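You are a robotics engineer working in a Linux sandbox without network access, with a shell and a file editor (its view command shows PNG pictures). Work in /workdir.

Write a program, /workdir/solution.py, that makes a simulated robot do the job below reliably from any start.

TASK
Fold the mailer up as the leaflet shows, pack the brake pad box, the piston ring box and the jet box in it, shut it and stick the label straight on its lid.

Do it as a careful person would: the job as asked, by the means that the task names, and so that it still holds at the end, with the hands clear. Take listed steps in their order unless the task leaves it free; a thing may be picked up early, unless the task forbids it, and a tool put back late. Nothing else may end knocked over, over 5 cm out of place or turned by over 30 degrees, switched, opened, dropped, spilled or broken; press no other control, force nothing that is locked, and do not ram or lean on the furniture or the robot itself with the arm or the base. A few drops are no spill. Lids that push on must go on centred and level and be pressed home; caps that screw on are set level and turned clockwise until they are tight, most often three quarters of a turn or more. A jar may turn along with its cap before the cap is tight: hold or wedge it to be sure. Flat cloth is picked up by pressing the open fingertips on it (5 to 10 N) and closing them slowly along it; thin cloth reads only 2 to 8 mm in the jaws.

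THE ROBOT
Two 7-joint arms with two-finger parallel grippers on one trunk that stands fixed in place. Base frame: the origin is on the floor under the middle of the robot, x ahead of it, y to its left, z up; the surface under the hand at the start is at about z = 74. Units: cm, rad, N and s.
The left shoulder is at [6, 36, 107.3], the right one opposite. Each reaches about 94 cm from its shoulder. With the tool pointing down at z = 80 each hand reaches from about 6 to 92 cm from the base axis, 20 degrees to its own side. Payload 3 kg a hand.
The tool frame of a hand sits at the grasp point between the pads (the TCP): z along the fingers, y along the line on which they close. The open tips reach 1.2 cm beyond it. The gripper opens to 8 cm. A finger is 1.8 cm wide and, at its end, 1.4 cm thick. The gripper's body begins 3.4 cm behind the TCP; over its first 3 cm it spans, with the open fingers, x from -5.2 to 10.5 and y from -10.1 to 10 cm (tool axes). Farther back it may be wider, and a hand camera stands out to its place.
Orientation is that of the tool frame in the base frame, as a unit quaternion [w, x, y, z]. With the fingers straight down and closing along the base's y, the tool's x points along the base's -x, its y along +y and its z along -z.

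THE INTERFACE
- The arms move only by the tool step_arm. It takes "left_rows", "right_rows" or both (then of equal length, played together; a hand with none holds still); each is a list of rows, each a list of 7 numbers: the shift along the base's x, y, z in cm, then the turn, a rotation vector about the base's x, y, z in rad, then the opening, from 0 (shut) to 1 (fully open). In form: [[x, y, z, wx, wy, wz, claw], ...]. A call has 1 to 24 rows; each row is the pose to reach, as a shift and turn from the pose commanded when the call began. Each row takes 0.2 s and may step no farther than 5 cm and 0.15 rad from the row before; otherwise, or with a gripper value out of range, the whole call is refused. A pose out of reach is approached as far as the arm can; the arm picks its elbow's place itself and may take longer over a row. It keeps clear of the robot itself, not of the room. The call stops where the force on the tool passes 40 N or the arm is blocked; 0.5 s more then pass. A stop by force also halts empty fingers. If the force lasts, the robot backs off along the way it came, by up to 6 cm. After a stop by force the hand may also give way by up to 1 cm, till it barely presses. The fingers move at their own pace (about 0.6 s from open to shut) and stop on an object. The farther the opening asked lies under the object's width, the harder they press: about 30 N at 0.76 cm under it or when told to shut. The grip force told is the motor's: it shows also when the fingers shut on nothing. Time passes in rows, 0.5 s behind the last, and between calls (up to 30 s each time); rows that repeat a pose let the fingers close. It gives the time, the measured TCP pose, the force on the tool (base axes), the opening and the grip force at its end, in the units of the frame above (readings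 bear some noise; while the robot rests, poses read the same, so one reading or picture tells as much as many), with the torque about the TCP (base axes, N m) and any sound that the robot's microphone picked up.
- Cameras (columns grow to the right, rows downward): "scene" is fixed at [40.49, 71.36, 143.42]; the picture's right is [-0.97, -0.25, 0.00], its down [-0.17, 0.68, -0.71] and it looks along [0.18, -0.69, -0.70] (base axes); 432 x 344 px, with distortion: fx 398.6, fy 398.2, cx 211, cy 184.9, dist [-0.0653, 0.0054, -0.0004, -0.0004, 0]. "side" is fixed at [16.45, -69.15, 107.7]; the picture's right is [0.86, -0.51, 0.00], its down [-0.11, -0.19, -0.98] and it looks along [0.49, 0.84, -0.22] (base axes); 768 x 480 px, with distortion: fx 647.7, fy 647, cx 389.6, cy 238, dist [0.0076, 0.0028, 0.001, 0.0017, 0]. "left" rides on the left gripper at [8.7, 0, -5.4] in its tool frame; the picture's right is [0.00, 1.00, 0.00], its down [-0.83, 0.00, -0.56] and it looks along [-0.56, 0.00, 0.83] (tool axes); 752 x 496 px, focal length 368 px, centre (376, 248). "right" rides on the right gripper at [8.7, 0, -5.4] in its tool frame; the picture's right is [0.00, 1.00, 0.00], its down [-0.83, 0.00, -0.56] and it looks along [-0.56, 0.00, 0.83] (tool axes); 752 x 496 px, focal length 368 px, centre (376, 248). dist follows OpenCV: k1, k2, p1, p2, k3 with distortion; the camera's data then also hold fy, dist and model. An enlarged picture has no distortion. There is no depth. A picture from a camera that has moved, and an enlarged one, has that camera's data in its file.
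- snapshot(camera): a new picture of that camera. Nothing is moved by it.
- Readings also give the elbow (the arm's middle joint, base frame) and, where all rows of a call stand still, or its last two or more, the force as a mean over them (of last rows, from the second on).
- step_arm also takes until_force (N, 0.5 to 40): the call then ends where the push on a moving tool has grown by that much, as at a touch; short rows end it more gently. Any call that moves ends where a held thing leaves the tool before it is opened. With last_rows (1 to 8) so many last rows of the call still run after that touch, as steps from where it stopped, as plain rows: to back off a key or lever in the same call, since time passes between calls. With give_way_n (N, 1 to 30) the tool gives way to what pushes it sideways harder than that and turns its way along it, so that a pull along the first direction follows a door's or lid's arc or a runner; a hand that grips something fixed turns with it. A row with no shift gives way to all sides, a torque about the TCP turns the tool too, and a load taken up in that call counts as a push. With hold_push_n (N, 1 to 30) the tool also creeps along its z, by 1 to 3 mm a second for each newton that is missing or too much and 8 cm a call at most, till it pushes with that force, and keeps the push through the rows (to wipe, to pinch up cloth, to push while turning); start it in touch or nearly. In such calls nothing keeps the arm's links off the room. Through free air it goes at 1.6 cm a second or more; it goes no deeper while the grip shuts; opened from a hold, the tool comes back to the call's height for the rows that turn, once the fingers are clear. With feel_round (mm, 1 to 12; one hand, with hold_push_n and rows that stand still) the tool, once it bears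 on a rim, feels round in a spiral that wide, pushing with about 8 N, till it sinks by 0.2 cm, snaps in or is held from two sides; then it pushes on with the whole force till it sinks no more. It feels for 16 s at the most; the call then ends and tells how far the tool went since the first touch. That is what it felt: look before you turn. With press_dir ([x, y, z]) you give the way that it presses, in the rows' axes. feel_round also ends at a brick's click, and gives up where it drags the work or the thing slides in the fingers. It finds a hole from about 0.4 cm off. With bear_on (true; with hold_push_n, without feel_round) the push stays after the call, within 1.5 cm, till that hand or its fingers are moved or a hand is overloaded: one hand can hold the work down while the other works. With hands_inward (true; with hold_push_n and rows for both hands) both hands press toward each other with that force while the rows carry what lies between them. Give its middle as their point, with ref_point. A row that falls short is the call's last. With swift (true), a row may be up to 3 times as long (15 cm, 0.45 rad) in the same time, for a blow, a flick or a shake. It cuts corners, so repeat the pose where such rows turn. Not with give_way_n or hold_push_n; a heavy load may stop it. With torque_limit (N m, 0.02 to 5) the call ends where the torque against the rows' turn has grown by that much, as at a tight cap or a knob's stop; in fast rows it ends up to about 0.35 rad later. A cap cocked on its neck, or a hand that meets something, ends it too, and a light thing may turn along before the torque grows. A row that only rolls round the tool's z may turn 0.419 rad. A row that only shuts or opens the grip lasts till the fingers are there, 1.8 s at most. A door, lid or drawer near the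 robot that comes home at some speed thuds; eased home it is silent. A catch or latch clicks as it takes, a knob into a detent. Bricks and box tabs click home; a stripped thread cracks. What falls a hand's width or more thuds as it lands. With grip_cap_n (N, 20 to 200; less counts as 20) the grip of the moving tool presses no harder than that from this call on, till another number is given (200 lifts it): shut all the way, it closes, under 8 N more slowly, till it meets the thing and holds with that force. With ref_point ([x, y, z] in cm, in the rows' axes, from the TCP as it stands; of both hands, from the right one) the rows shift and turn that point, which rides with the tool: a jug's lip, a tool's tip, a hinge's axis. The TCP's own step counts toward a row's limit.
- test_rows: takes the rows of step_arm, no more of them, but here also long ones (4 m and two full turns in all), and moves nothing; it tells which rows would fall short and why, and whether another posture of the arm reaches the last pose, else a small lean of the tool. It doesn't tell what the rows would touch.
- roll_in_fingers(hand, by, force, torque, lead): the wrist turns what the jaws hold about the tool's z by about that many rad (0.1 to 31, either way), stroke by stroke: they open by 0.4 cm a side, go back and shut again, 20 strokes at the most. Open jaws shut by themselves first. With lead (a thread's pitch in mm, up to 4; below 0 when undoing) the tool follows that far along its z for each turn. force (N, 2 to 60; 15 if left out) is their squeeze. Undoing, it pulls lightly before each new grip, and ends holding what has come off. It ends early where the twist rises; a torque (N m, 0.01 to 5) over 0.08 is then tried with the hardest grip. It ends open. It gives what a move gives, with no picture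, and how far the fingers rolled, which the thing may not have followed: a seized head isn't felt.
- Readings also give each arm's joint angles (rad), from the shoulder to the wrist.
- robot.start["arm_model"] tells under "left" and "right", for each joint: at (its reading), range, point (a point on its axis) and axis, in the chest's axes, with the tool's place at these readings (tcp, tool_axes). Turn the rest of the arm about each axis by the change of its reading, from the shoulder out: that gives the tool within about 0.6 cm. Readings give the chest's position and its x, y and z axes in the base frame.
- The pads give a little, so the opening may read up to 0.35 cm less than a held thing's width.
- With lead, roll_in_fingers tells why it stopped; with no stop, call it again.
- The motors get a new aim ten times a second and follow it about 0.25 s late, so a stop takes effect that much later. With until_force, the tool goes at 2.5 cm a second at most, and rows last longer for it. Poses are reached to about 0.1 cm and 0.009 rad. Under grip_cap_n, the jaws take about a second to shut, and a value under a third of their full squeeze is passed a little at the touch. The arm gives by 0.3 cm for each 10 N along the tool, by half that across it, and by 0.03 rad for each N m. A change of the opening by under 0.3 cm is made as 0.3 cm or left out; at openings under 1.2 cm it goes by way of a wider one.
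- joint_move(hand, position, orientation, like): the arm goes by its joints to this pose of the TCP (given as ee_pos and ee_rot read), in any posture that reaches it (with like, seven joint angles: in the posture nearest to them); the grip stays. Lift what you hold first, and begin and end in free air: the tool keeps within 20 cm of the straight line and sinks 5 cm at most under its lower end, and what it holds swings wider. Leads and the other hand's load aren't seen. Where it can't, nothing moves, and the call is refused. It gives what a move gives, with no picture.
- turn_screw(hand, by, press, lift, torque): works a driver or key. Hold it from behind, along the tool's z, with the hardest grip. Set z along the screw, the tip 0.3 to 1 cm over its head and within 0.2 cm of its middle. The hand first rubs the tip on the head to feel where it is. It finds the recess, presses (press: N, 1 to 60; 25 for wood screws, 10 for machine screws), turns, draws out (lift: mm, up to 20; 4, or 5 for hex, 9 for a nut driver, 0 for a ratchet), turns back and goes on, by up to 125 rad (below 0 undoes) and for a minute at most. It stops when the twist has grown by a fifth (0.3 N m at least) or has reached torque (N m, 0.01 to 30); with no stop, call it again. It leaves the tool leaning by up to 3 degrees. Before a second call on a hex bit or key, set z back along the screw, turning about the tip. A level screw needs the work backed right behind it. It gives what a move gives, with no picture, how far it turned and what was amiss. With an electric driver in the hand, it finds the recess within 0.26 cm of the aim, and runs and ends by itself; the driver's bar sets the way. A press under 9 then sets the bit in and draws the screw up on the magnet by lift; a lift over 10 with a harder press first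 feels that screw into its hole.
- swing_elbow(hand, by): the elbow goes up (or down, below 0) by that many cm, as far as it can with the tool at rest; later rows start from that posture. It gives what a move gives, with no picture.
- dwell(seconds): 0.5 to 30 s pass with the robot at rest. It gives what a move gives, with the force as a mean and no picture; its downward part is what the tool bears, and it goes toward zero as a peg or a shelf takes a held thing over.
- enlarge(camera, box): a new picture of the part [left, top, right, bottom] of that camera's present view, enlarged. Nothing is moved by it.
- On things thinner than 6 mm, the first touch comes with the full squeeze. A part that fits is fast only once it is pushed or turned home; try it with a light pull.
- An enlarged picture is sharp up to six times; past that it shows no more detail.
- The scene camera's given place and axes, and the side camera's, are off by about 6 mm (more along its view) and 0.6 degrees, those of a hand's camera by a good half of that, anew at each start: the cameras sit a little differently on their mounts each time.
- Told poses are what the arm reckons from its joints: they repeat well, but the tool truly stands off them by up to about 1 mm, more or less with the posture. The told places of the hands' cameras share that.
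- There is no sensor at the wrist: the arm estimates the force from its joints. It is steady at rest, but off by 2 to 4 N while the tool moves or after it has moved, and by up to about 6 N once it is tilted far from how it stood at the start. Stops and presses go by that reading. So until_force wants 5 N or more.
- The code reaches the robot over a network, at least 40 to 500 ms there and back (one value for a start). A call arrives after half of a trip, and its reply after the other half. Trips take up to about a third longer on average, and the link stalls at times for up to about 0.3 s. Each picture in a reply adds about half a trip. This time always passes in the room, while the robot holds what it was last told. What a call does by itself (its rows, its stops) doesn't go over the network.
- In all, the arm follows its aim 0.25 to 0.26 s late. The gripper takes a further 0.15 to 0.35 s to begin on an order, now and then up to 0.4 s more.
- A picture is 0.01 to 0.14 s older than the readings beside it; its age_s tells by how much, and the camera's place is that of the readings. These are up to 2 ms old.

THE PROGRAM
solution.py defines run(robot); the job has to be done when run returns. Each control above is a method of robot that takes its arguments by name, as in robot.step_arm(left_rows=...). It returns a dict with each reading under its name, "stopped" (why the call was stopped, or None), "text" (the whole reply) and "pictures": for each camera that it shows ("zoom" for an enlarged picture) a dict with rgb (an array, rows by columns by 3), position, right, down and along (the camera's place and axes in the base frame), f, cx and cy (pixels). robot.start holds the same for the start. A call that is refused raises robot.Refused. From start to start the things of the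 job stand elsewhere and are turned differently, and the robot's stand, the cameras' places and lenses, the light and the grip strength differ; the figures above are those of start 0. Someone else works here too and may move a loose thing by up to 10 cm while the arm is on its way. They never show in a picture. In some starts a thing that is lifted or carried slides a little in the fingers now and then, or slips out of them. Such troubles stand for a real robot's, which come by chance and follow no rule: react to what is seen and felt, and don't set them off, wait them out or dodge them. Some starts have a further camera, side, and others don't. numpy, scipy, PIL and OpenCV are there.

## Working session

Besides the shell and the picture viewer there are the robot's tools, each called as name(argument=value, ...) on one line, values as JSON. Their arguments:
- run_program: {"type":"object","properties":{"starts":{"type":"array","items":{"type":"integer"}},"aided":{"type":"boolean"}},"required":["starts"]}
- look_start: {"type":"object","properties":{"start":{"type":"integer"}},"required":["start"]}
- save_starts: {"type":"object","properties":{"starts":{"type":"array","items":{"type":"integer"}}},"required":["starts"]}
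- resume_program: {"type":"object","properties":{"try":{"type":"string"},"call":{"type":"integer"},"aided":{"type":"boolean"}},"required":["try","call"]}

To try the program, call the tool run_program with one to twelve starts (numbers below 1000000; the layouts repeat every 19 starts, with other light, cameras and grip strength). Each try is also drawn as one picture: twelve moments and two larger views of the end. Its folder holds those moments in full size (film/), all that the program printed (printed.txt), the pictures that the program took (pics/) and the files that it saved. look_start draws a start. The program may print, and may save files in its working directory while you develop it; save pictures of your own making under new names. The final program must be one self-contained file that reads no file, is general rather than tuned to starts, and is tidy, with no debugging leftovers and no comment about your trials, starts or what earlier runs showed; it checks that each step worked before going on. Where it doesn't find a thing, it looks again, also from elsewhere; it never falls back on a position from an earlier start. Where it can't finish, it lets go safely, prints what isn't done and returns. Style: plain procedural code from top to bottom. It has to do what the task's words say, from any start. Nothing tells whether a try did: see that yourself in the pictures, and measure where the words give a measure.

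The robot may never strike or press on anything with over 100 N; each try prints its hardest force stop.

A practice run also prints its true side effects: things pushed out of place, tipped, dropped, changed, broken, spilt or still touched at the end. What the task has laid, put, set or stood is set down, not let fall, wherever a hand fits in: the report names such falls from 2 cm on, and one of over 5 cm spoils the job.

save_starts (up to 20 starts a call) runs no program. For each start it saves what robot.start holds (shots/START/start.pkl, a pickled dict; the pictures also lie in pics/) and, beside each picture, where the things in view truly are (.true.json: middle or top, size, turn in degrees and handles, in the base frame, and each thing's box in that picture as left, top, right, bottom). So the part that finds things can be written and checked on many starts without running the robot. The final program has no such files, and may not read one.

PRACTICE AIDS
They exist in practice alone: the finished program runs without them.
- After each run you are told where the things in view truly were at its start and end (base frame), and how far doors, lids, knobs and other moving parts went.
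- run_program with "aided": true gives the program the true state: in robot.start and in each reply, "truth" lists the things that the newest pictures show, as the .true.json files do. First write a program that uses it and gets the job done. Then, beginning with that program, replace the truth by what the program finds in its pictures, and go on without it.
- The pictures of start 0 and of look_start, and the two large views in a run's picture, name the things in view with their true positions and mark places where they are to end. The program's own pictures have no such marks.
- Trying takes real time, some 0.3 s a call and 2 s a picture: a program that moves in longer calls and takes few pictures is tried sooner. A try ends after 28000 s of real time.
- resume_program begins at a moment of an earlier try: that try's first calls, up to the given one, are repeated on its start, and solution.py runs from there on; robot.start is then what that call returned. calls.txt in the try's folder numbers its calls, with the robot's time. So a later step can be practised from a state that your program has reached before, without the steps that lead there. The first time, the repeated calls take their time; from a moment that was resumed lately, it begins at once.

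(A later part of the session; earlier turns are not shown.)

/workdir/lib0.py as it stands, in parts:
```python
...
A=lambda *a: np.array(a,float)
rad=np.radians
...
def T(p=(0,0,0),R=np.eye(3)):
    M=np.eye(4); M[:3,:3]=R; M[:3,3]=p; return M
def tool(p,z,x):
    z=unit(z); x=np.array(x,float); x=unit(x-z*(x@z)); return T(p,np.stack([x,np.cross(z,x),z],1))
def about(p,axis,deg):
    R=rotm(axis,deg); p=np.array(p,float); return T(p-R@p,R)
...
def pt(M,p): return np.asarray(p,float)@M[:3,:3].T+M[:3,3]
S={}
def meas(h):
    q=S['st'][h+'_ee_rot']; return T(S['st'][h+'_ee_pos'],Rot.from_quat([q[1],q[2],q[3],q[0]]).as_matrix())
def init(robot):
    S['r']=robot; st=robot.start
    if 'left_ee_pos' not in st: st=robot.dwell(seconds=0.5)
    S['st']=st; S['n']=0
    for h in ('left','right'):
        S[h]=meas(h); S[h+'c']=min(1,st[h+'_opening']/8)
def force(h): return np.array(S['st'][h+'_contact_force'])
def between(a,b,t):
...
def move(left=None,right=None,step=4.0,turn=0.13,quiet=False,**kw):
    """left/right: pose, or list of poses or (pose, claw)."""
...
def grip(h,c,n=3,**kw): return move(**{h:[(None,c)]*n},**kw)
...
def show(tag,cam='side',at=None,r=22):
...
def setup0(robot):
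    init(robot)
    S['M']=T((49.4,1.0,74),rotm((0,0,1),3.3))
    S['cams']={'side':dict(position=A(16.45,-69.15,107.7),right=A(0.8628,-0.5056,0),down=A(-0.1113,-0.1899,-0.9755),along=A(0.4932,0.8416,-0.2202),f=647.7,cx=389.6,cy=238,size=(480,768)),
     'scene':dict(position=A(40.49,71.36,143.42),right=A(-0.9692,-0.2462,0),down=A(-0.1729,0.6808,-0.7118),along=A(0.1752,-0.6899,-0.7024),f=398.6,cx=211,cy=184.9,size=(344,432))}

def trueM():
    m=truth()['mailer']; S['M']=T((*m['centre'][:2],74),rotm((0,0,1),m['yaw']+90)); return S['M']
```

View /workdir/runs/011_start0/m0.jpg

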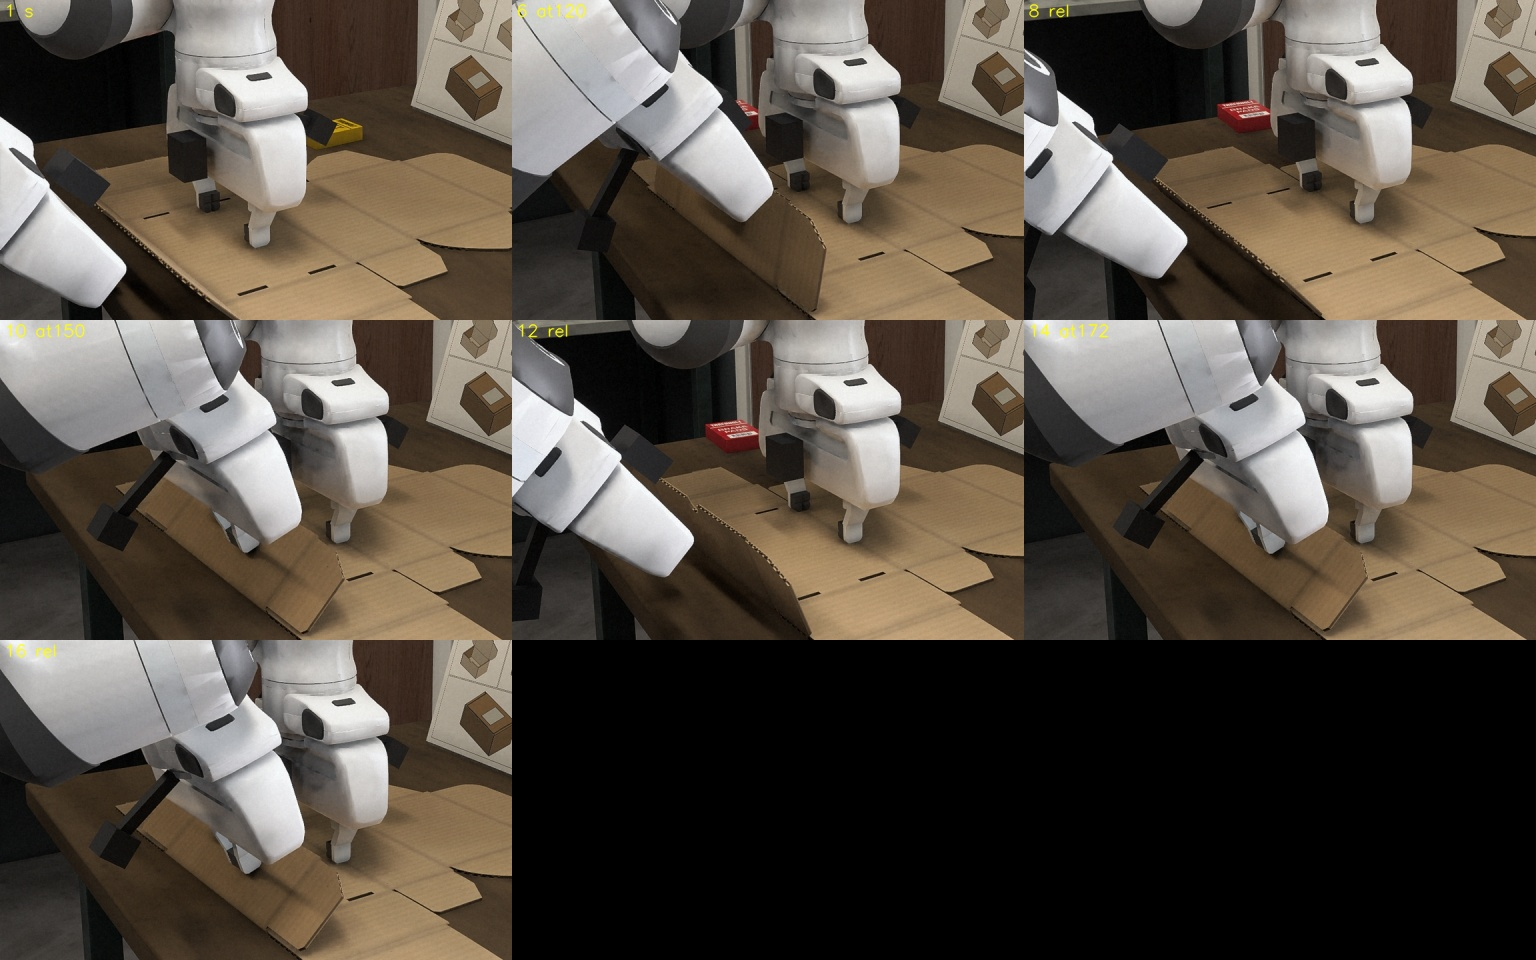

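```bash
cd /workdir; python3 - <<'E'
s=open('lib0.py').read()
s=s.replace("""                S[h]=meas(h)
        if st['stopped']:""","""                S[h]=meas(h); i=N+1
        if i>N and not st['stopped'] and 'hold_push_n' not in kw: return False
        if st['stopped']:""")
s+='''
def lift(h,d=1.5):
    move(**{h:T((0,0,d))@S[h]}); S[h]=meas(h)
'''
open('lib0.py','w').write(s)
E
cat > e1.py <<'E'
def run(robot):
    setup0(robot); M=S['M']; D=(0,0,-1)
    show('s'); M=trueM()
    lift('left'); move(left=M@tool((17,3,2.0),D,(1,0,0)))
    move(left=M@tool((17,3,0.5),D,(1,0,0)),step=0.1,until_force=5,quiet=True)
    grip('left',1,4,hold_push_n=20,bear_on=True)
    def sp(ang,r=5.6,v=-2.8,lean=None,off=0.0):
        if lean is None: lean=45 if ang<100 else 45-(ang-100)*.5
        H=about((-6.13,0,0.15),(0,1,0),ang)
        p=pt(H,(-6.13-r,v,-off))
        z=A(np.sin(rad(lean)),0,-np.cos(rad(lean))); x=A(-np.cos(rad(lean)),0,-np.sin(rad(lean)))
        return M@tool(p,z,x)@T((0.75,0,-1.15))
    def arc(a0,a1): move(right=[sp(x) for x in np.linspace(a0,a1,int(abs(a1-a0)/6)+1)],step=1)
    arc(25,130); show('at130'); arc(130,40); show('rel')
    for t in (10,30,90):
        arc(50,130)
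        for k in range(max(1,t//30)): robot.dwell(seconds=min(t,30))
        show('at130'); arc(130,50); show(f'rel{t}')
    arc(50,150); show('at150'); arc(150,60); show('rel')
    arc(60,165); show('at165'); arc(165,65); show('rel')
    arc(65,176); show('at176'); arc(176,70); show('rel')
    arc(70,176); robot.dwell(seconds=20); show('at176'); arc(176,70); show('rel')
    robot.dwell(seconds=30);  show('later')
E
cat lib0.py e1.py > solution.py
```

```text
(no output)
```

resume_program(try="010_start0", call=27, aided=true)

```text
start 0: the program ran to its end; ended at 314 s after 46 calls; force stops 2, the hardest at 52 N; side effects: parcel back is still touched; parcel lid is still touched; picture: runs/012_start0/film.png
truly, at the start (base frame, cm): mailer middle [49.4, 1.0, 74.1], turned -87.0 degrees; brake pad box middle [58.8, 34.4, 74.9], turned -2.0 degrees; mailer inside top [49.8, 1.0, 74.3], turned -87.0 degrees; piston ring box middle [67.0, 32.9, 74.8], turned -112.0 degrees; jet box middle [69.6, 21.7, 74.8], turned -85.0 degrees; label middle [71.1, -24.0, 81.5], turned -107.0 degrees; label feeder middle [75.0, -25.2, 77.7], turned -107.0 degrees; mailer right back ear middle [59.6, -10.7, 74.1], turned to 0.0 degrees (shut 90.0, open 0.0); mailer right lid wing middle [69.3, -9.3, 74.1], turned to 0.0 degrees (shut 90.0, open 0.0); mailer right wall top middle [50.3, -16.3, 74.1], turned to 0.0 degrees (shut 90.0, open 0.0); mailer right outer wall middle [50.1, -12.4, 74.1], turned to 0.0 degrees (shut 90.0, open 0.0); mailer right inner wall middle [50.6, -20.1, 74.1], turned to 0.0 degrees (shut 90.0, open 0.0); mailer left inner wall middle [48.2, 22.0, 74.1], turned to 0.0 degrees (shut 90.0, open 0.0); mailer back wall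 middle [59.1, 1.5, 74.1], turned to -0.0 degrees (shut 90.0, open 0.0); mailer left wall top middle [48.4, 18.2, 74.1], turned to 0.0 degrees (shut 90.0, open 0.0); mailer lid middle [68.6, 2.0, 74.1], turned to -0.0 degrees (shut 90.0, open 0.0)
truly, at the end (base frame, cm): mailer middle [51.7, -0.4, 74.6], turned -79.0 degrees; brake pad box middle [58.8, 34.4, 74.9], turned -2.0 degrees; mailer inside top [52.1, -0.3, 74.7], turned -79.0 degrees; piston ring box middle [67.0, 32.9, 74.8], turned -112.0 degrees; jet box middle [69.6, 21.7, 74.8], turned -85.0 degrees; label middle [71.1, -24.0, 81.5], turned -107.0 degrees; mailer back wall middle [61.2, 1.5, 74.2], turned to 4.0 degrees (shut 90.0, open 0.0); mailer lid middle [70.5, 3.4, 74.1], turned to 0.1 degrees (shut 90.0, open 0.0); mailer front wall middle [45.7, -1.6, 78.5], turned to 86.5 degrees (shut 90.0, open 0.0); mailer left lid wing middle [68.3, 14.6, 74.2], turned to 0.2 degrees (shut 90.0, open 0.0); mailer left back ear middle [58.6, 13.5, 74.2], turned to 0.1 degrees (shut 90.0, open 0.0); mailer left front ear middle [42.9, 10.3, 78.4], turned to -8.9 degrees (shut 90.0, open 0.0); mailer right front ear middle [47.7, -13.7, 78.4], turned to -8.9 degrees (shut 90.0, open 0.0); mailer tuck flap middle [79.5, 5.3, 74.2], turned to 0.0 degrees (shut 90.0, open 0.0); mailer right lid wing middle [72.8, -7.7, 74.2], turned to 0.1 degrees (shut 90.0, open 0.0); mailer right back ear middle [63.5, -10.5, 74.2], turned to 0.0 degrees (shut 90.0, open 0.0)
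truly, parts that move: mailer right back ear turns from 90 (shut) to 0 (open) degrees: 0 at the start, 0 to 0 on the way, 0 at the end; mailer right lid wing turns from 90 (shut) to 0 (open) degrees: 0 at the start, 0 to 0.1 on the way, 0.1 at the end; mailer right wall top turns from 90 (shut) to 0 (open) degrees: 0 at the start, 0 to 0 on the way, 0 at the end; mailer right outer wall turns from 90 (shut) to 0 (open) degrees: 0 at the start, 0 to 1.3 on the way, 0 at the end; mailer right inner wall turns from 90 (shut) to 0 (open) degrees: 0 at the start, 0 to 0 on the way, 0 at the end; mailer left inner wall turns from 90 (shut) to 0 (open) degrees: 0 at the start, 0 to 0 on the way, -0 at the end; mailer back wall turns from 90 (shut) to 0 (open) degrees: -0 at the start, -0 to 27.5 on the way, 4 at the end; mailer left wall top turns from 90 (shut) to 0 (open) degrees: 0 at the start, 0 to 0 on the way, -0 at the end
at130: M=[49.7, -0.1, 76.5, -82.0, 22] bw=21.9 fw=74.3 row=1.3 | L [17.9  3.2  1.5] [11.3  5.4 18.4] 7.99  R [-4.7 -2.8  5.4] [-24.5  -8.2   9.4] 0.0
[13] rel10: M=[49.2, -0.2, 75.0, -82.0, 8] bw=7.8 fw=46.0 | L [17.8  3.2  1.5] [ 8.5  5.1 19.8] 7.99  R [-11.2  -2.8   4.7] [0.7 0.  2.2] 0.0
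[15] at130: M=[50.0, -0.5, 76.4, -80.0, 21] bw=20.7 fw=72.3 row=1.0 | L [17.9  3.2  1.5] [10.4  4.7 20.5] 7.99  R [-4.6 -2.8  5.3] [-19.5  -3.    7.3] 0.0
[17] rel30: M=[49.6, -0.5, 75.0, -80.0, 8] bw=8.0 fw=46.0 | L [17.8  3.2  1.5] [ 8.3  4.2 19.5] 7.99  R [-11.2  -2.8   4.7] [-0.3  0.2  0.5] 0.0
[19] at130: M=[49.5, -0.6, 74.9, -80.0, 7] bw=6.7 fw=111.1 | L [17.8  3.2  1.5] [ 7.9  4.4 19.7] 7.99  R [-4.  -2.8  5.3] [-4.4 -1.   3.8] 0.0
[21] rel90: M=[49.6, -0.6, 75.0, -80.0, 8] bw=7.9 fw=65.2 | L [17.8  3.2  1.5] [ 7.4  3.8 19.6] 7.99  R [-11.2  -2.8   4.6] [2.  0.4 1.1] 0.0
[23] at150: M=[49.5, -0.7, 74.2, -80.0, 0] fw=134.7 lfe=-0.4 rfe=-0.4 | L [17.7  3.1  1.5] [ 7.8  2.8 18.1] 7.99  R [-2.6 -2.7  4. ] [-4.9  2.3  1.4] 0.0
[25] rel: M=[49.5, -0.7, 74.8, -80.0, 6] bw=6.0 fw=71.4 lfe=-0.6 rfe=-0.6 | L [17.7  3.1  1.5] [ 6.6  3.4 19.9] 7.99  R [-10.4  -2.8   5.2] [1.4 0.3 3. ] 0.0
  !! off right [1.1 0. ] []
[27] at165: M=[49.5, -0.7, 74.1, -80.0, 0] fw=142.6 lfe=-9.7 rfe=-9.7 | L [17.7  3.1  1.5] [ 5.5  5.1 22.2] 7.99  R [-2.1 -2.6  3.8] [-15.5  -2.6  23.6] 0.0
  stopped: stopped in row 3 (right hand): the force on the tool passed its limit at 52 N (the reading
[29] rel: M=[50.1, -0.4, 74.1, -80.0, 0] fw=138.6 lfe=-7.2 rfe=-7.2 | L [17.8  3.2  1.5] [0.7 1.5 1.8] 7.99  R [-1.7 -2.7  3.9] [-0.2 -2.1  7.4] 0.95
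  stopped: stopped in row 3 (right hand): the force on the tool passed its limit at 49 N (the reading
[32] at176: M=[51.1, -0.3, 74.1, -80.0, 0] fw=135.5 lfe=-2.7 rfe=-2.7 | L [17.9  3.2  1.5] [0.7 0.4 1.5] 7.99  R [-1.4 -2.5  3.6] [1.2 1.6 6.6] 0.02
[34] rel: M=[51.3, -0.3, 74.7, -79.0, 5] bw=5.0 fw=79.8 lfe=-3.1 rfe=-3.1 | L [17.8  3.2  1.5] [-0.1  1.1  2.1] 7.99  R [-9.6 -2.9  5.3] [-0.5 -0.1  1.4] 0.0
[36] at176: M=[51.5, -0.3, 74.1, -79.0, 0] fw=145.5 lfe=-21.1 rfe=-21.1 | L [17.8  3.2  1.5] [0.7 1.  1.4] 7.99  R [-1.5 -2.7  2.7] [-9.3 -4.7 32.4] 0.0
[38] rel: M=[51.7, -0.4, 74.6, -79.0, 4] bw=4.0 fw=86.5 lfe=-8.9 rfe=-8.9 | L [17.8  3.2  1.5] [-0.3  1.6  2.1] 7.99  R [-9.6 -2.9  5.3] [0.2 0.4 0.1] 0.0
[39] later: M=[51.7, -0.4, 74.6, -79.0, 4] bw=4.0 fw=86.5 lfe=-8.9 rfe=-8.9 | L [17.8  3.2  1.5] [-0.3  1.6  2.1] 7.99  R [-9.6 -2.9  5.3] [0.2 0.4 0.1] 0.0
```

```bash
cd /workdir; cat > e1.py <<'E'
def run(robot):
    init(robot); D=(0,0,-1)
    z=(np.sin(rad(20)),0,-np.cos(rad(20)))
    views=[(tool((50,22,118),z,(-1,0,0)),tool((50,-20,118),z,(-1,0,0))),
           (tool((44,16,106),D,(0,1,0)),tool((44,-18,106),D,(0,-1,0))),
           (tool((55,18,108),D,(1,0.4,0)),tool((55,-20,108),D,(1,-0.4,0)))]
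    import pickle; out=[]
    for l,r in views:
        move(left=(l,1),right=(r,1))
        for h in ('left','right'):
            o=robot.snapshot(camera=h); out.append((h,meas(h),o['pictures'][h]))
    pickle.dump(out,open('views.pkl','wb'))
E
cat lib0.py e1.py > solution.py
```

```text
(no output)
```

run_program(starts=[0,1,3,9,18])

```text
start 0: the program ran to its end; ended at 8 s after 9 calls; force stops 0; side effects: none; picture: runs/013_start0/film.png
truly, at the start (base frame, cm): mailer middle [49.4, 1.0, 74.1], turned -87.0 degrees; brake pad box middle [58.8, 34.4, 74.9], turned -2.0 degrees; mailer inside top [49.8, 1.0, 74.3], turned -87.0 degrees; piston ring box middle [67.0, 32.9, 74.8], turned -112.0 degrees; jet box middle [69.6, 21.7, 74.8], turned -85.0 degrees; label middle [71.1, -24.0, 81.5], turned -107.0 degrees; label feeder middle [75.0, -25.2, 77.7], turned -107.0 degrees; mailer right back ear middle [59.6, -10.7, 74.1], turned to 0.0 degrees (shut 90.0, open 0.0); mailer right lid wing middle [69.3, -9.3, 74.1], turned to 0.0 degrees (shut 90.0, open 0.0); mailer right wall top middle [50.3, -16.3, 74.1], turned to 0.0 degrees (shut 90.0, open 0.0); mailer right outer wall middle [50.1, -12.4, 74.1], turned to 0.0 degrees (shut 90.0, open 0.0); mailer right inner wall middle [50.6, -20.1, 74.1], turned to 0.0 degrees (shut 90.0, open 0.0); mailer left inner wall middle [48.2, 22.0, 74.1], turned to 0.0 degrees (shut 90.0, open 0.0); mailer back wall middle [59.1, 1.5, 74.1], turned to -0.0 degrees (shut 90.0, open 0.0); mailer left wall top middle [48.4, 18.2, 74.1], turned to 0.0 degrees (shut 90.0, open 0.0); mailer lid middle [68.6, 2.0, 74.1], turned to -0.0 degrees (shut 90.0, open 0.0)
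truly, at the end (base frame, cm): mailer middle [49.4, 1.0, 74.1], turned -87.0 degrees; brake pad box middle [58.8, 34.4, 74.9], turned -2.0 degrees; mailer inside top [49.8, 1.0, 74.3], turned -87.0 degrees; piston ring box middle [67.0, 32.9, 74.8], turned -112.0 degrees; jet box middle [69.6, 21.7, 74.8], turned -85.0 degrees; label middle [71.1, -24.0, 81.5], turned -107.0 degrees; mailer right inner wall middle [50.6, -20.1, 74.1], turned to 0.0 degrees (shut 90.0, open 0.0); mailer left back ear middle [58.3, 13.7, 74.1], turned to 0.0 degrees (shut 90.0, open 0.0); mailer right wall top middle [50.3, -16.3, 74.1], turned to 0.0 degrees (shut 90.0, open 0.0); mailer left wall top middle [48.4, 18.2, 74.1], turned to 0.0 degrees (shut 90.0, open 0.0); mailer left outer wall middle [48.6, 14.3, 74.1], turned to 0.0 degrees (shut 90.0, open 0.0); mailer left inner wall middle [48.2, 22.0, 74.1], turned to 0.0 degrees (shut 90.0, open 0.0); mailer right outer wall middle [50.1, -12.4, 74.1], turned to 0.0 degrees (shut 90.0, open 0.0); mailer right back ear middle [59.6, -10.7, 74.1], turned to 0.0 degrees (shut 90.0, open 0.0); mailer left lid wing middle [68.0, 13.4, 74.1], turned to 0.0 degrees (shut 90.0, open 0.0); label feeder middle [75.0, -25.2, 77.7], turned -107.0 degrees
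truly, parts that move: mailer right back ear turns from 90 (shut) to 0 (open) degrees: 0 at the start, 0 to 0 on the way, 0 at the end; mailer right lid wing turns from 90 (shut) to 0 (open) degrees: 0 at the start, 0 to 0 on the way, 0 at the end; mailer right wall top turns from 90 (shut) to 0 (open) degrees: 0 at the start, 0 to 0 on the way, 0 at the end; mailer right outer wall turns from 90 (shut) to 0 (open) degrees: 0 at the start, 0 to 0 on the way, 0 at the end; mailer right inner wall turns from 90 (shut) to 0 (open) degrees: 0 at the start, 0 to 0 on the way, 0 at the end; mailer left inner wall turns from 90 (shut) to 0 (open) degrees: 0 at the start, 0 to 0 on the way, 0 at the end; mailer back wall turns from 90 (shut) to 0 (open) degrees: -0 at the start, -0 to -0 on the way, -0 at the end; mailer left wall top turns from 90 (shut) to 0 (open) degrees: 0 at the start, 0 to 0 on the way, 0 at the end

start 1: the program ran to its end; ended at 12 s after 9 calls; force stops 0; side effects: none; picture: runs/013_start1/film.png
truly, at the start (base frame, cm): mailer middle [47.1, -10.3, 74.1], turned -109.0 degrees; brake pad box middle [66.4, 17.9, 74.9], turned 38.0 degrees; mailer inside top [47.5, -10.5, 74.3], turned -109.0 degrees; piston ring box middle [81.3, 20.3, 74.8], turned -135.0 degrees; jet box middle [65.6, 5.8, 74.8], turned -105.0 degrees; label middle [64.3, -38.9, 81.5], turned -89.0 degrees; mailer right lid wing middle [61.7, -27.4, 74.1], turned to 0.0 degrees (shut 90.0, open 0.0); mailer right back ear middle [52.2, -25.1, 74.1], turned to 0.0 degrees (shut 90.0, open 0.0); label feeder middle [68.3, -38.9, 77.7], turned -89.0 degrees; mailer right wall top middle [41.5, -26.7, 74.1], turned to 0.0 degrees (shut 90.0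, open 0.0); mailer right outer wall middle [42.8, -23.0, 74.1], turned to 0.0 degrees (shut 90.0, open 0.0); mailer right inner wall middle [40.3, -30.3, 74.1], turned to 0.0 degrees (shut 90.0, open 0.0); mailer lid middle [65.3, -16.6, 74.1], turned to -0.0 degrees (shut 90.0, open 0.0); mailer back wall middle [56.3, -13.5, 74.1], turned to -0.0 degrees (shut 90.0, open 0.0); mailer tuck flap middle [74.0, -19.6, 74.1], turned to -0.0 degrees (shut 90.0, open 0.0); washed float bowl middle [58.0, -55.5, 75.8], turned -90.0 degrees
truly, at the end (base frame, cm): mailer middle [47.1, -10.3, 74.1], turned -109.0 degrees; brake pad box middle [66.4, 17.9, 74.9], turned 38.0 degrees; mailer inside top [47.5, -10.5, 74.3], turned -109.0 degrees; piston ring box middle [81.3, 20.3, 74.8], turned -135.0 degrees; jet box middle [65.6, 5.8, 74.8], turned -105.0 degrees; label middle [64.3, -38.9, 81.5], turned -89.0 degrees; mailer right back ear middle [52.2, -25.1, 74.1], turned to 0.0 degrees (shut 90.0, open 0.0); mailer back wall middle [56.3, -13.5, 74.1], turned to -0.0 degrees (shut 90.0, open 0.0); mailer left inner wall middle [54.0, 9.6, 74.1], turned to 0.0 degrees (shut 90.0, open 0.0); mailer right lid wing middle [61.7, -27.4, 74.1], turned to 0.0 degrees (shut 90.0, open 0.0); mailer lid middle [65.3, -16.6, 74.1], turned to -0.0 degrees (shut 90.0, open 0.0); mailer left wall top middle [52.8, 6.0, 74.1], turned to 0.0 degrees (shut 90.0, open 0.0); mailer right outer wall middle [42.8, -23.0, 74.1], turned to 0.0 degrees (shut 90.0, open 0.0); mailer right wall top middle [41.5, -26.7, 74.1], turned to 0.0 degrees (shut 90.0, open 0.0); mailer left outer wall middle [51.5, 2.3, 74.1], turned to 0.0 degrees (shut 90.0, open 0.0); label feeder middle [68.3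, -38.9, 77.7], turned -89.0 degrees
truly, parts that move: mailer right lid wing turns from 90 (shut) to 0 (open) degrees: 0 at the start, 0 to 0 on the way, 0 at the end; mailer right back ear turns from 90 (shut) to 0 (open) degrees: 0 at the start, 0 to 0 on the way, 0 at the end; mailer right wall top turns from 90 (shut) to 0 (open) degrees: 0 at the start, 0 to 0 on the way, 0 at the end; mailer right outer wall turns from 90 (shut) to 0 (open) degrees: 0 at the start, 0 to 0 on the way, 0 at the end; mailer right inner wall turns from 90 (shut) to 0 (open) degrees: 0 at the start, 0 to 0 on the way, 0 at the end; mailer lid turns from 90 (shut) to 0 (open) degrees: -0 at the start, -0 to -0 on the way, -0 at the end; mailer back wall turns from 90 (shut) to 0 (open) degrees: -0 at the start, -0 to -0 on the way, -0 at the end; mailer tuck flap turns from 90 (shut) to 0 (open) degrees: -0 at the start, -0 to -0 on the way, -0 at the end

start 3: the program ran to its end; ended at 8 s after 9 calls; force stops 0; side effects: none; picture: runs/013_start3/film.png
truly, at the start (base frame, cm): mailer middle [48.6, -11.9, 74.1], turned -72.0 degrees; brake pad box middle [54.6, 18.9, 74.9], turned -107.0 degrees; mailer inside top [49.0, -11.7, 74.3], turned -72.0 degrees; piston ring box middle [74.1, 15.2, 74.8], turned 80.0 degrees; jet box middle [64.2, 17.4, 74.8], turned 9.0 degrees; label middle [60.6, -40.9, 81.5], turned -61.0 degrees; mailer right outer wall middle [52.8, -24.6, 74.1], turned to 0.0 degrees (shut 90.0, open 0.0); mailer right wall top middle [54.1, -28.3, 74.2], turned to -0.0 degrees (shut 90.0, open 0.0); mailer right front ear middle [43.4, -26.5, 74.1], turned to -0.0 degrees (shut 90.0, open 0.0); mailer right inner wall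 middle [55.3, -31.9, 74.1], turned to -0.0 degrees (shut 90.0, open 0.0); mailer left inner wall middle [42.0, 8.2, 74.1], turned to 0.0 degrees (shut 90.0, open 0.0); mailer right back ear middle [61.6, -20.5, 74.2], turned to 0.0 degrees (shut 90.0, open 0.0); mailer left wall top middle [43.2, 4.5, 74.1], turned to 0.0 degrees (shut 90.0, open 0.0); label feeder middle [64.2, -38.9, 77.7], turned -61.0 degrees; mailer front wall middle [39.4, -14.9, 74.1], turned to 0.0 degrees (shut 90.0, open 0.0); mailer left back ear middle [53.8, 2.8, 74.2], turned to 0.0 degrees (shut 90.0, open 0.0)
truly, at the end (base frame, cm): mailer middle [48.6, -11.9, 74.1], turned -72.0 degrees; brake pad box middle [54.6, 18.9, 74.9], turned -107.0 degrees; mailer inside top [49.0, -11.7, 74.3], turned -72.0 degrees; piston ring box middle [74.1, 15.2, 74.8], turned 80.0 degrees; jet box middle [64.2, 17.4, 74.8], turned 9.0 degrees; label middle [60.6, -40.9, 81.5], turned -61.0 degrees; mailer right outer wall middle [52.8, -24.6, 74.1], turned to 0.0 degrees (shut 90.0, open 0.0); mailer right back ear middle [61.6, -20.5, 74.2], turned to 0.0 degrees (shut 90.0, open 0.0); mailer right wall top middle [54.1, -28.3, 74.2], turned to -0.0 degrees (shut 90.0, open 0.0); mailer back wall middle [57.8, -8.8, 74.2], turned to 0.0 degrees (shut 90.0, open 0.0); mailer right inner wall middle [55.3, -31.9, 74.1], turned to -0.0 degrees (shut 90.0, open 0.0); mailer right front ear middle [43.4, -26.5, 74.1], turned to -0.0 degrees (shut 90.0, open 0.0); label feeder middle [64.2, -38.9, 77.7], turned -61.0 degrees; mailer left back ear middle [53.8, 2.8, 74.2], turned to 0.0 degrees (shut 90.0, open 0.0); mailer left lid wing middle [63.3, 5.0, 74.2], turned to 0.0 degrees (shut 90.0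, open 0.0); mailer right lid wing middle [70.5, -16.6, 74.2], turned to 0.0 degrees (shut 90.0, open 0.0)
truly, parts that move: mailer right outer wall turns from 90 (shut) to 0 (open) degrees: 0 at the start, 0 to 0 on the way, 0 at the end; mailer right wall top turns from 90 (shut) to 0 (open) degrees: -0 at the start, -0 to -0 on the way, -0 at the end; mailer right front ear turns from 90 (shut) to 0 (open) degrees: -0 at the start, -0 to -0 on the way, -0 at the end; mailer right inner wall turns from 90 (shut) to 0 (open) degrees: -0 at the start, -0 to -0 on the way, -0 at the end; mailer left inner wall turns from 90 (shut) to 0 (open) degrees: 0 at the start, 0 to 0 on the way, 0 at the end; mailer right back ear turns from 90 (shut) to 0 (open) degrees: 0 at the start, 0 to 0 on the way, 0 at the end; mailer left wall top turns from 90 (shut) to 0 (open) degrees: 0 at the start, 0 to 0 on the way, 0 at the end; mailer front wall turns from 90 (shut) to 0 (open) degrees: 0 at the start, 0 to 0 on the way, 0 at the end

start 9: the program ran to its end; ended at 12 s after 9 calls; force stops 0; side effects: none; picture: runs/013_start9/film.png
truly, at the start (base frame, cm): mailer middle [36.4, 14.7, 74.1], turned -100.0 degrees; brake pad box middle [54.9, 31.3, 74.9], turned -80.0 degrees; mailer inside top [36.8, 14.7, 74.3], turned -100.0 degrees; piston ring box middle [70.5, 35.0, 74.8], turned 149.0 degrees; jet box middle [69.9, 25.4, 74.8], turned 162.0 degrees; label middle [53.0, -18.5, 81.5], turned -111.0 degrees; label feeder middle [56.7, -20.0, 77.7], turned -111.0 degrees; mailer left inner wall middle [40.1, 35.5, 74.1], turned to 0.0 degrees (shut 90.0, open 0.0); mailer leaflet middle [82.4, 7.5, 88.5], turned -91.0 degrees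; mailer left wall top middle [39.4, 31.8, 74.1], turned to 0.0 degrees (shut 90.0, open 0.0); mailer right lid wing middle [53.4, 0.2, 74.1], turned to 0.0 degrees (shut 90.0, open 0.0); mailer left outer wall middle [38.8, 27.9, 74.1], turned to 0.0 degrees (shut 90.0, open 0.0); mailer left back ear middle [48.0, 25.1, 74.1], turned to 0.0 degrees (shut 90.0, open 0.0); mailer tuck flap middle [64.4, 9.8, 74.1], turned to -0.0 degrees (shut 90.0, open 0.0); mailer right back ear middle [43.7, 1.0, 74.1], turned to 0.0 degrees (shut 90.0, open 0.0); mailer left front ear middle [29.1, 28.5, 74.1], turned to -0.0 degrees (shut 90.0, open 0.0)
truly, at the end (base frame, cm): mailer middle [36.4, 14.7, 74.1], turned -100.0 degrees; brake pad box middle [54.9, 31.3, 74.9], turned -80.0 degrees; mailer inside top [36.8, 14.7, 74.3], turned -100.0 degrees; piston ring box middle [70.5, 35.0, 74.8], turned 149.0 degrees; jet box middle [69.9, 25.4, 74.8], turned 162.0 degrees; label middle [53.0, -18.5, 81.5], turned -111.0 degrees; label feeder middle [56.7, -20.0, 77.7], turned -111.0 degrees; mailer left lid wing middle [57.4, 22.6, 74.1], turned to 0.0 degrees (shut 90.0, open 0.0); mailer lid middle [55.4, 11.4, 74.1], turned to -0.0 degrees (shut 90.0, open 0.0); mailer left back ear middle [48.0, 25.1, 74.1], turned to 0.0 degrees (shut 90.0, open 0.0); mailer back wall middle [46.0, 13.0, 74.1], turned to -0.0 degrees (shut 90.0, open 0.0); mailer tuck flap middle [64.4, 9.8, 74.1], turned to -0.0 degrees (shut 90.0, open 0.0); mailer leaflet middle [82.4, 7.5, 88.5], turned -91.0 degrees; mailer right lid wing middle [53.4, 0.2, 74.1], turned to 0.0 degrees (shut 90.0, open 0.0); green bowl gasket middle [59.5, -40.5, 75.6], turned -90.0 degrees; mailer left outer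 wall middle [38.8, 27.9, 74.1], turned to 0.0 degrees (shut 90.0, open 0.0)
truly, parts that move: mailer left inner wall turns from 90 (shut) to 0 (open) degrees: 0 at the start, 0 to 0 on the way, 0 at the end; mailer left wall top turns from 90 (shut) to 0 (open) degrees: 0 at the start, 0 to 0 on the way, 0 at the end; mailer right lid wing turns from 90 (shut) to 0 (open) degrees: 0 at the start, 0 to 0 on the way, 0 at the end; mailer left outer wall turns from 90 (shut) to 0 (open) degrees: 0 at the start, 0 to 0 on the way, 0 at the end; mailer left back ear turns from 90 (shut) to 0 (open) degrees: 0 at the start, 0 to 0 on the way, 0 at the end; mailer tuck flap turns from 90 (shut) to 0 (open) degrees: -0 at the start, -0 to -0 on the way, -0 at the end; mailer right back ear turns from 90 (shut) to 0 (open) degrees: 0 at the start, 0 to 0 on the way, 0 at the end; mailer left front ear turns from 90 (shut) to 0 (open) degrees: -0 at the start, -0 to -0 on the way, -0 at the end

start 18: the program ran to its end; ended at 10 s after 9 calls; force stops 0; side effects: none; picture: runs/013_start18/film.png
truly, at the start (base frame, cm): mailer middle [36.3, -1.9, 74.1], turned -100.0 degrees; brake pad box middle [52.8, 22.4, 74.9], turned -3.0 degrees; mailer inside top [36.7, -1.9, 74.3], turned -100.0 degrees; piston ring box middle [65.9, 21.7, 74.8], turned -139.0 degrees; jet box middle [59.7, 13.0, 74.8], turned -101.0 degrees; label middle [51.9, -28.8, 81.5], turned -112.0 degrees; label feeder middle [55.6, -30.3, 77.7], turned -112.0 degrees; mailer right lid wing middle [53.3, -16.4, 74.1], turned to 0.0 degrees (shut 90.0, open 0.0); mailer right back ear middle [43.6, -15.6, 74.1], turned to 0.0 degrees (shut 90.0, open 0.0); mailer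 lid middle [55.2, -5.2, 74.1], turned to -0.0 degrees (shut 90.0, open 0.0); mailer tuck flap middle [64.3, -6.8, 74.1], turned to -0.0 degrees (shut 90.0, open 0.0); mailer right wall top middle [33.3, -18.9, 74.1], turned to 0.0 degrees (shut 90.0, open 0.0); mailer back wall middle [45.9, -3.6, 74.1], turned to -0.0 degrees (shut 90.0, open 0.0); mailer right inner wall middle [32.6, -22.7, 74.1], turned to 0.0 degrees (shut 90.0, open 0.0); mailer right outer wall middle [34.0, -15.1, 74.1], turned to 0.0 degrees (shut 90.0, open 0.0); mailer left inner wall middle [39.9, 18.9, 74.1], turned to 0.0 degrees (shut 90.0, open 0.0)
truly, at the end (base frame, cm): mailer middle [36.3, -1.9, 74.1], turned -100.0 degrees; brake pad box middle [52.8, 22.4, 74.9], turned -3.0 degrees; mailer inside top [36.7, -1.9, 74.3], turned -100.0 degrees; piston ring box middle [65.9, 21.7, 74.8], turned -139.0 degrees; jet box middle [59.7, 13.0, 74.8], turned -101.0 degrees; label middle [51.9, -28.8, 81.5], turned -112.0 degrees; label feeder middle [55.6, -30.3, 77.7], turned -112.0 degrees; mailer right lid wing middle [53.3, -16.4, 74.1], turned to 0.0 degrees (shut 90.0, open 0.0); mailer left back ear middle [47.8, 8.5, 74.1], turned to 0.0 degrees (shut 90.0, open 0.0); mailer right back ear middle [43.6, -15.6, 74.1], turned to 0.0 degrees (shut 90.0, open 0.0); mailer left lid wing middle [57.2, 6.0, 74.1], turned to 0.0 degrees (shut 90.0, open 0.0); mailer lid middle [55.2, -5.2, 74.1], turned to -0.0 degrees (shut 90.0, open 0.0); mailer left inner wall middle [39.9, 18.9, 74.1], turned to 0.0 degrees (shut 90.0, open 0.0); mailer left wall top middle [39.3, 15.1, 74.1], turned to 0.0 degrees (shut 90.0, open 0.0); mailer tuck flap middle [64.3, -6.8, 74.1], turned to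 -0.0 degrees (shut 90.0, open 0.0); mailer left outer wall middle [38.6, 11.3, 74.1], turned to 0.0 degrees (shut 90.0, open 0.0)
truly, parts that move: mailer right lid wing turns from 90 (shut) to 0 (open) degrees: 0 at the start, 0 to 0 on the way, 0 at the end; mailer right back ear turns from 90 (shut) to 0 (open) degrees: 0 at the start, 0 to 0 on the way, 0 at the end; mailer lid turns from 90 (shut) to 0 (open) degrees: -0 at the start, -0 to -0 on the way, -0 at the end; mailer tuck flap turns from 90 (shut) to 0 (open) degrees: -0 at the start, -0 to -0 on the way, -0 at the end; mailer right wall top turns from 90 (shut) to 0 (open) degrees: 0 at the start, 0 to 0 on the way, 0 at the end; mailer back wall turns from 90 (shut) to 0 (open) degrees: -0 at the start, -0 to -0 on the way, -0 at the end; mailer right inner wall turns from 90 (shut) to 0 (open) degrees: 0 at the start, 0 to 0 on the way, 0 at the end; mailer right outer wall turns from 90 (shut) to 0 (open) degrees: 0 at the start, 0 to 0 on the way, 0 at the end
```

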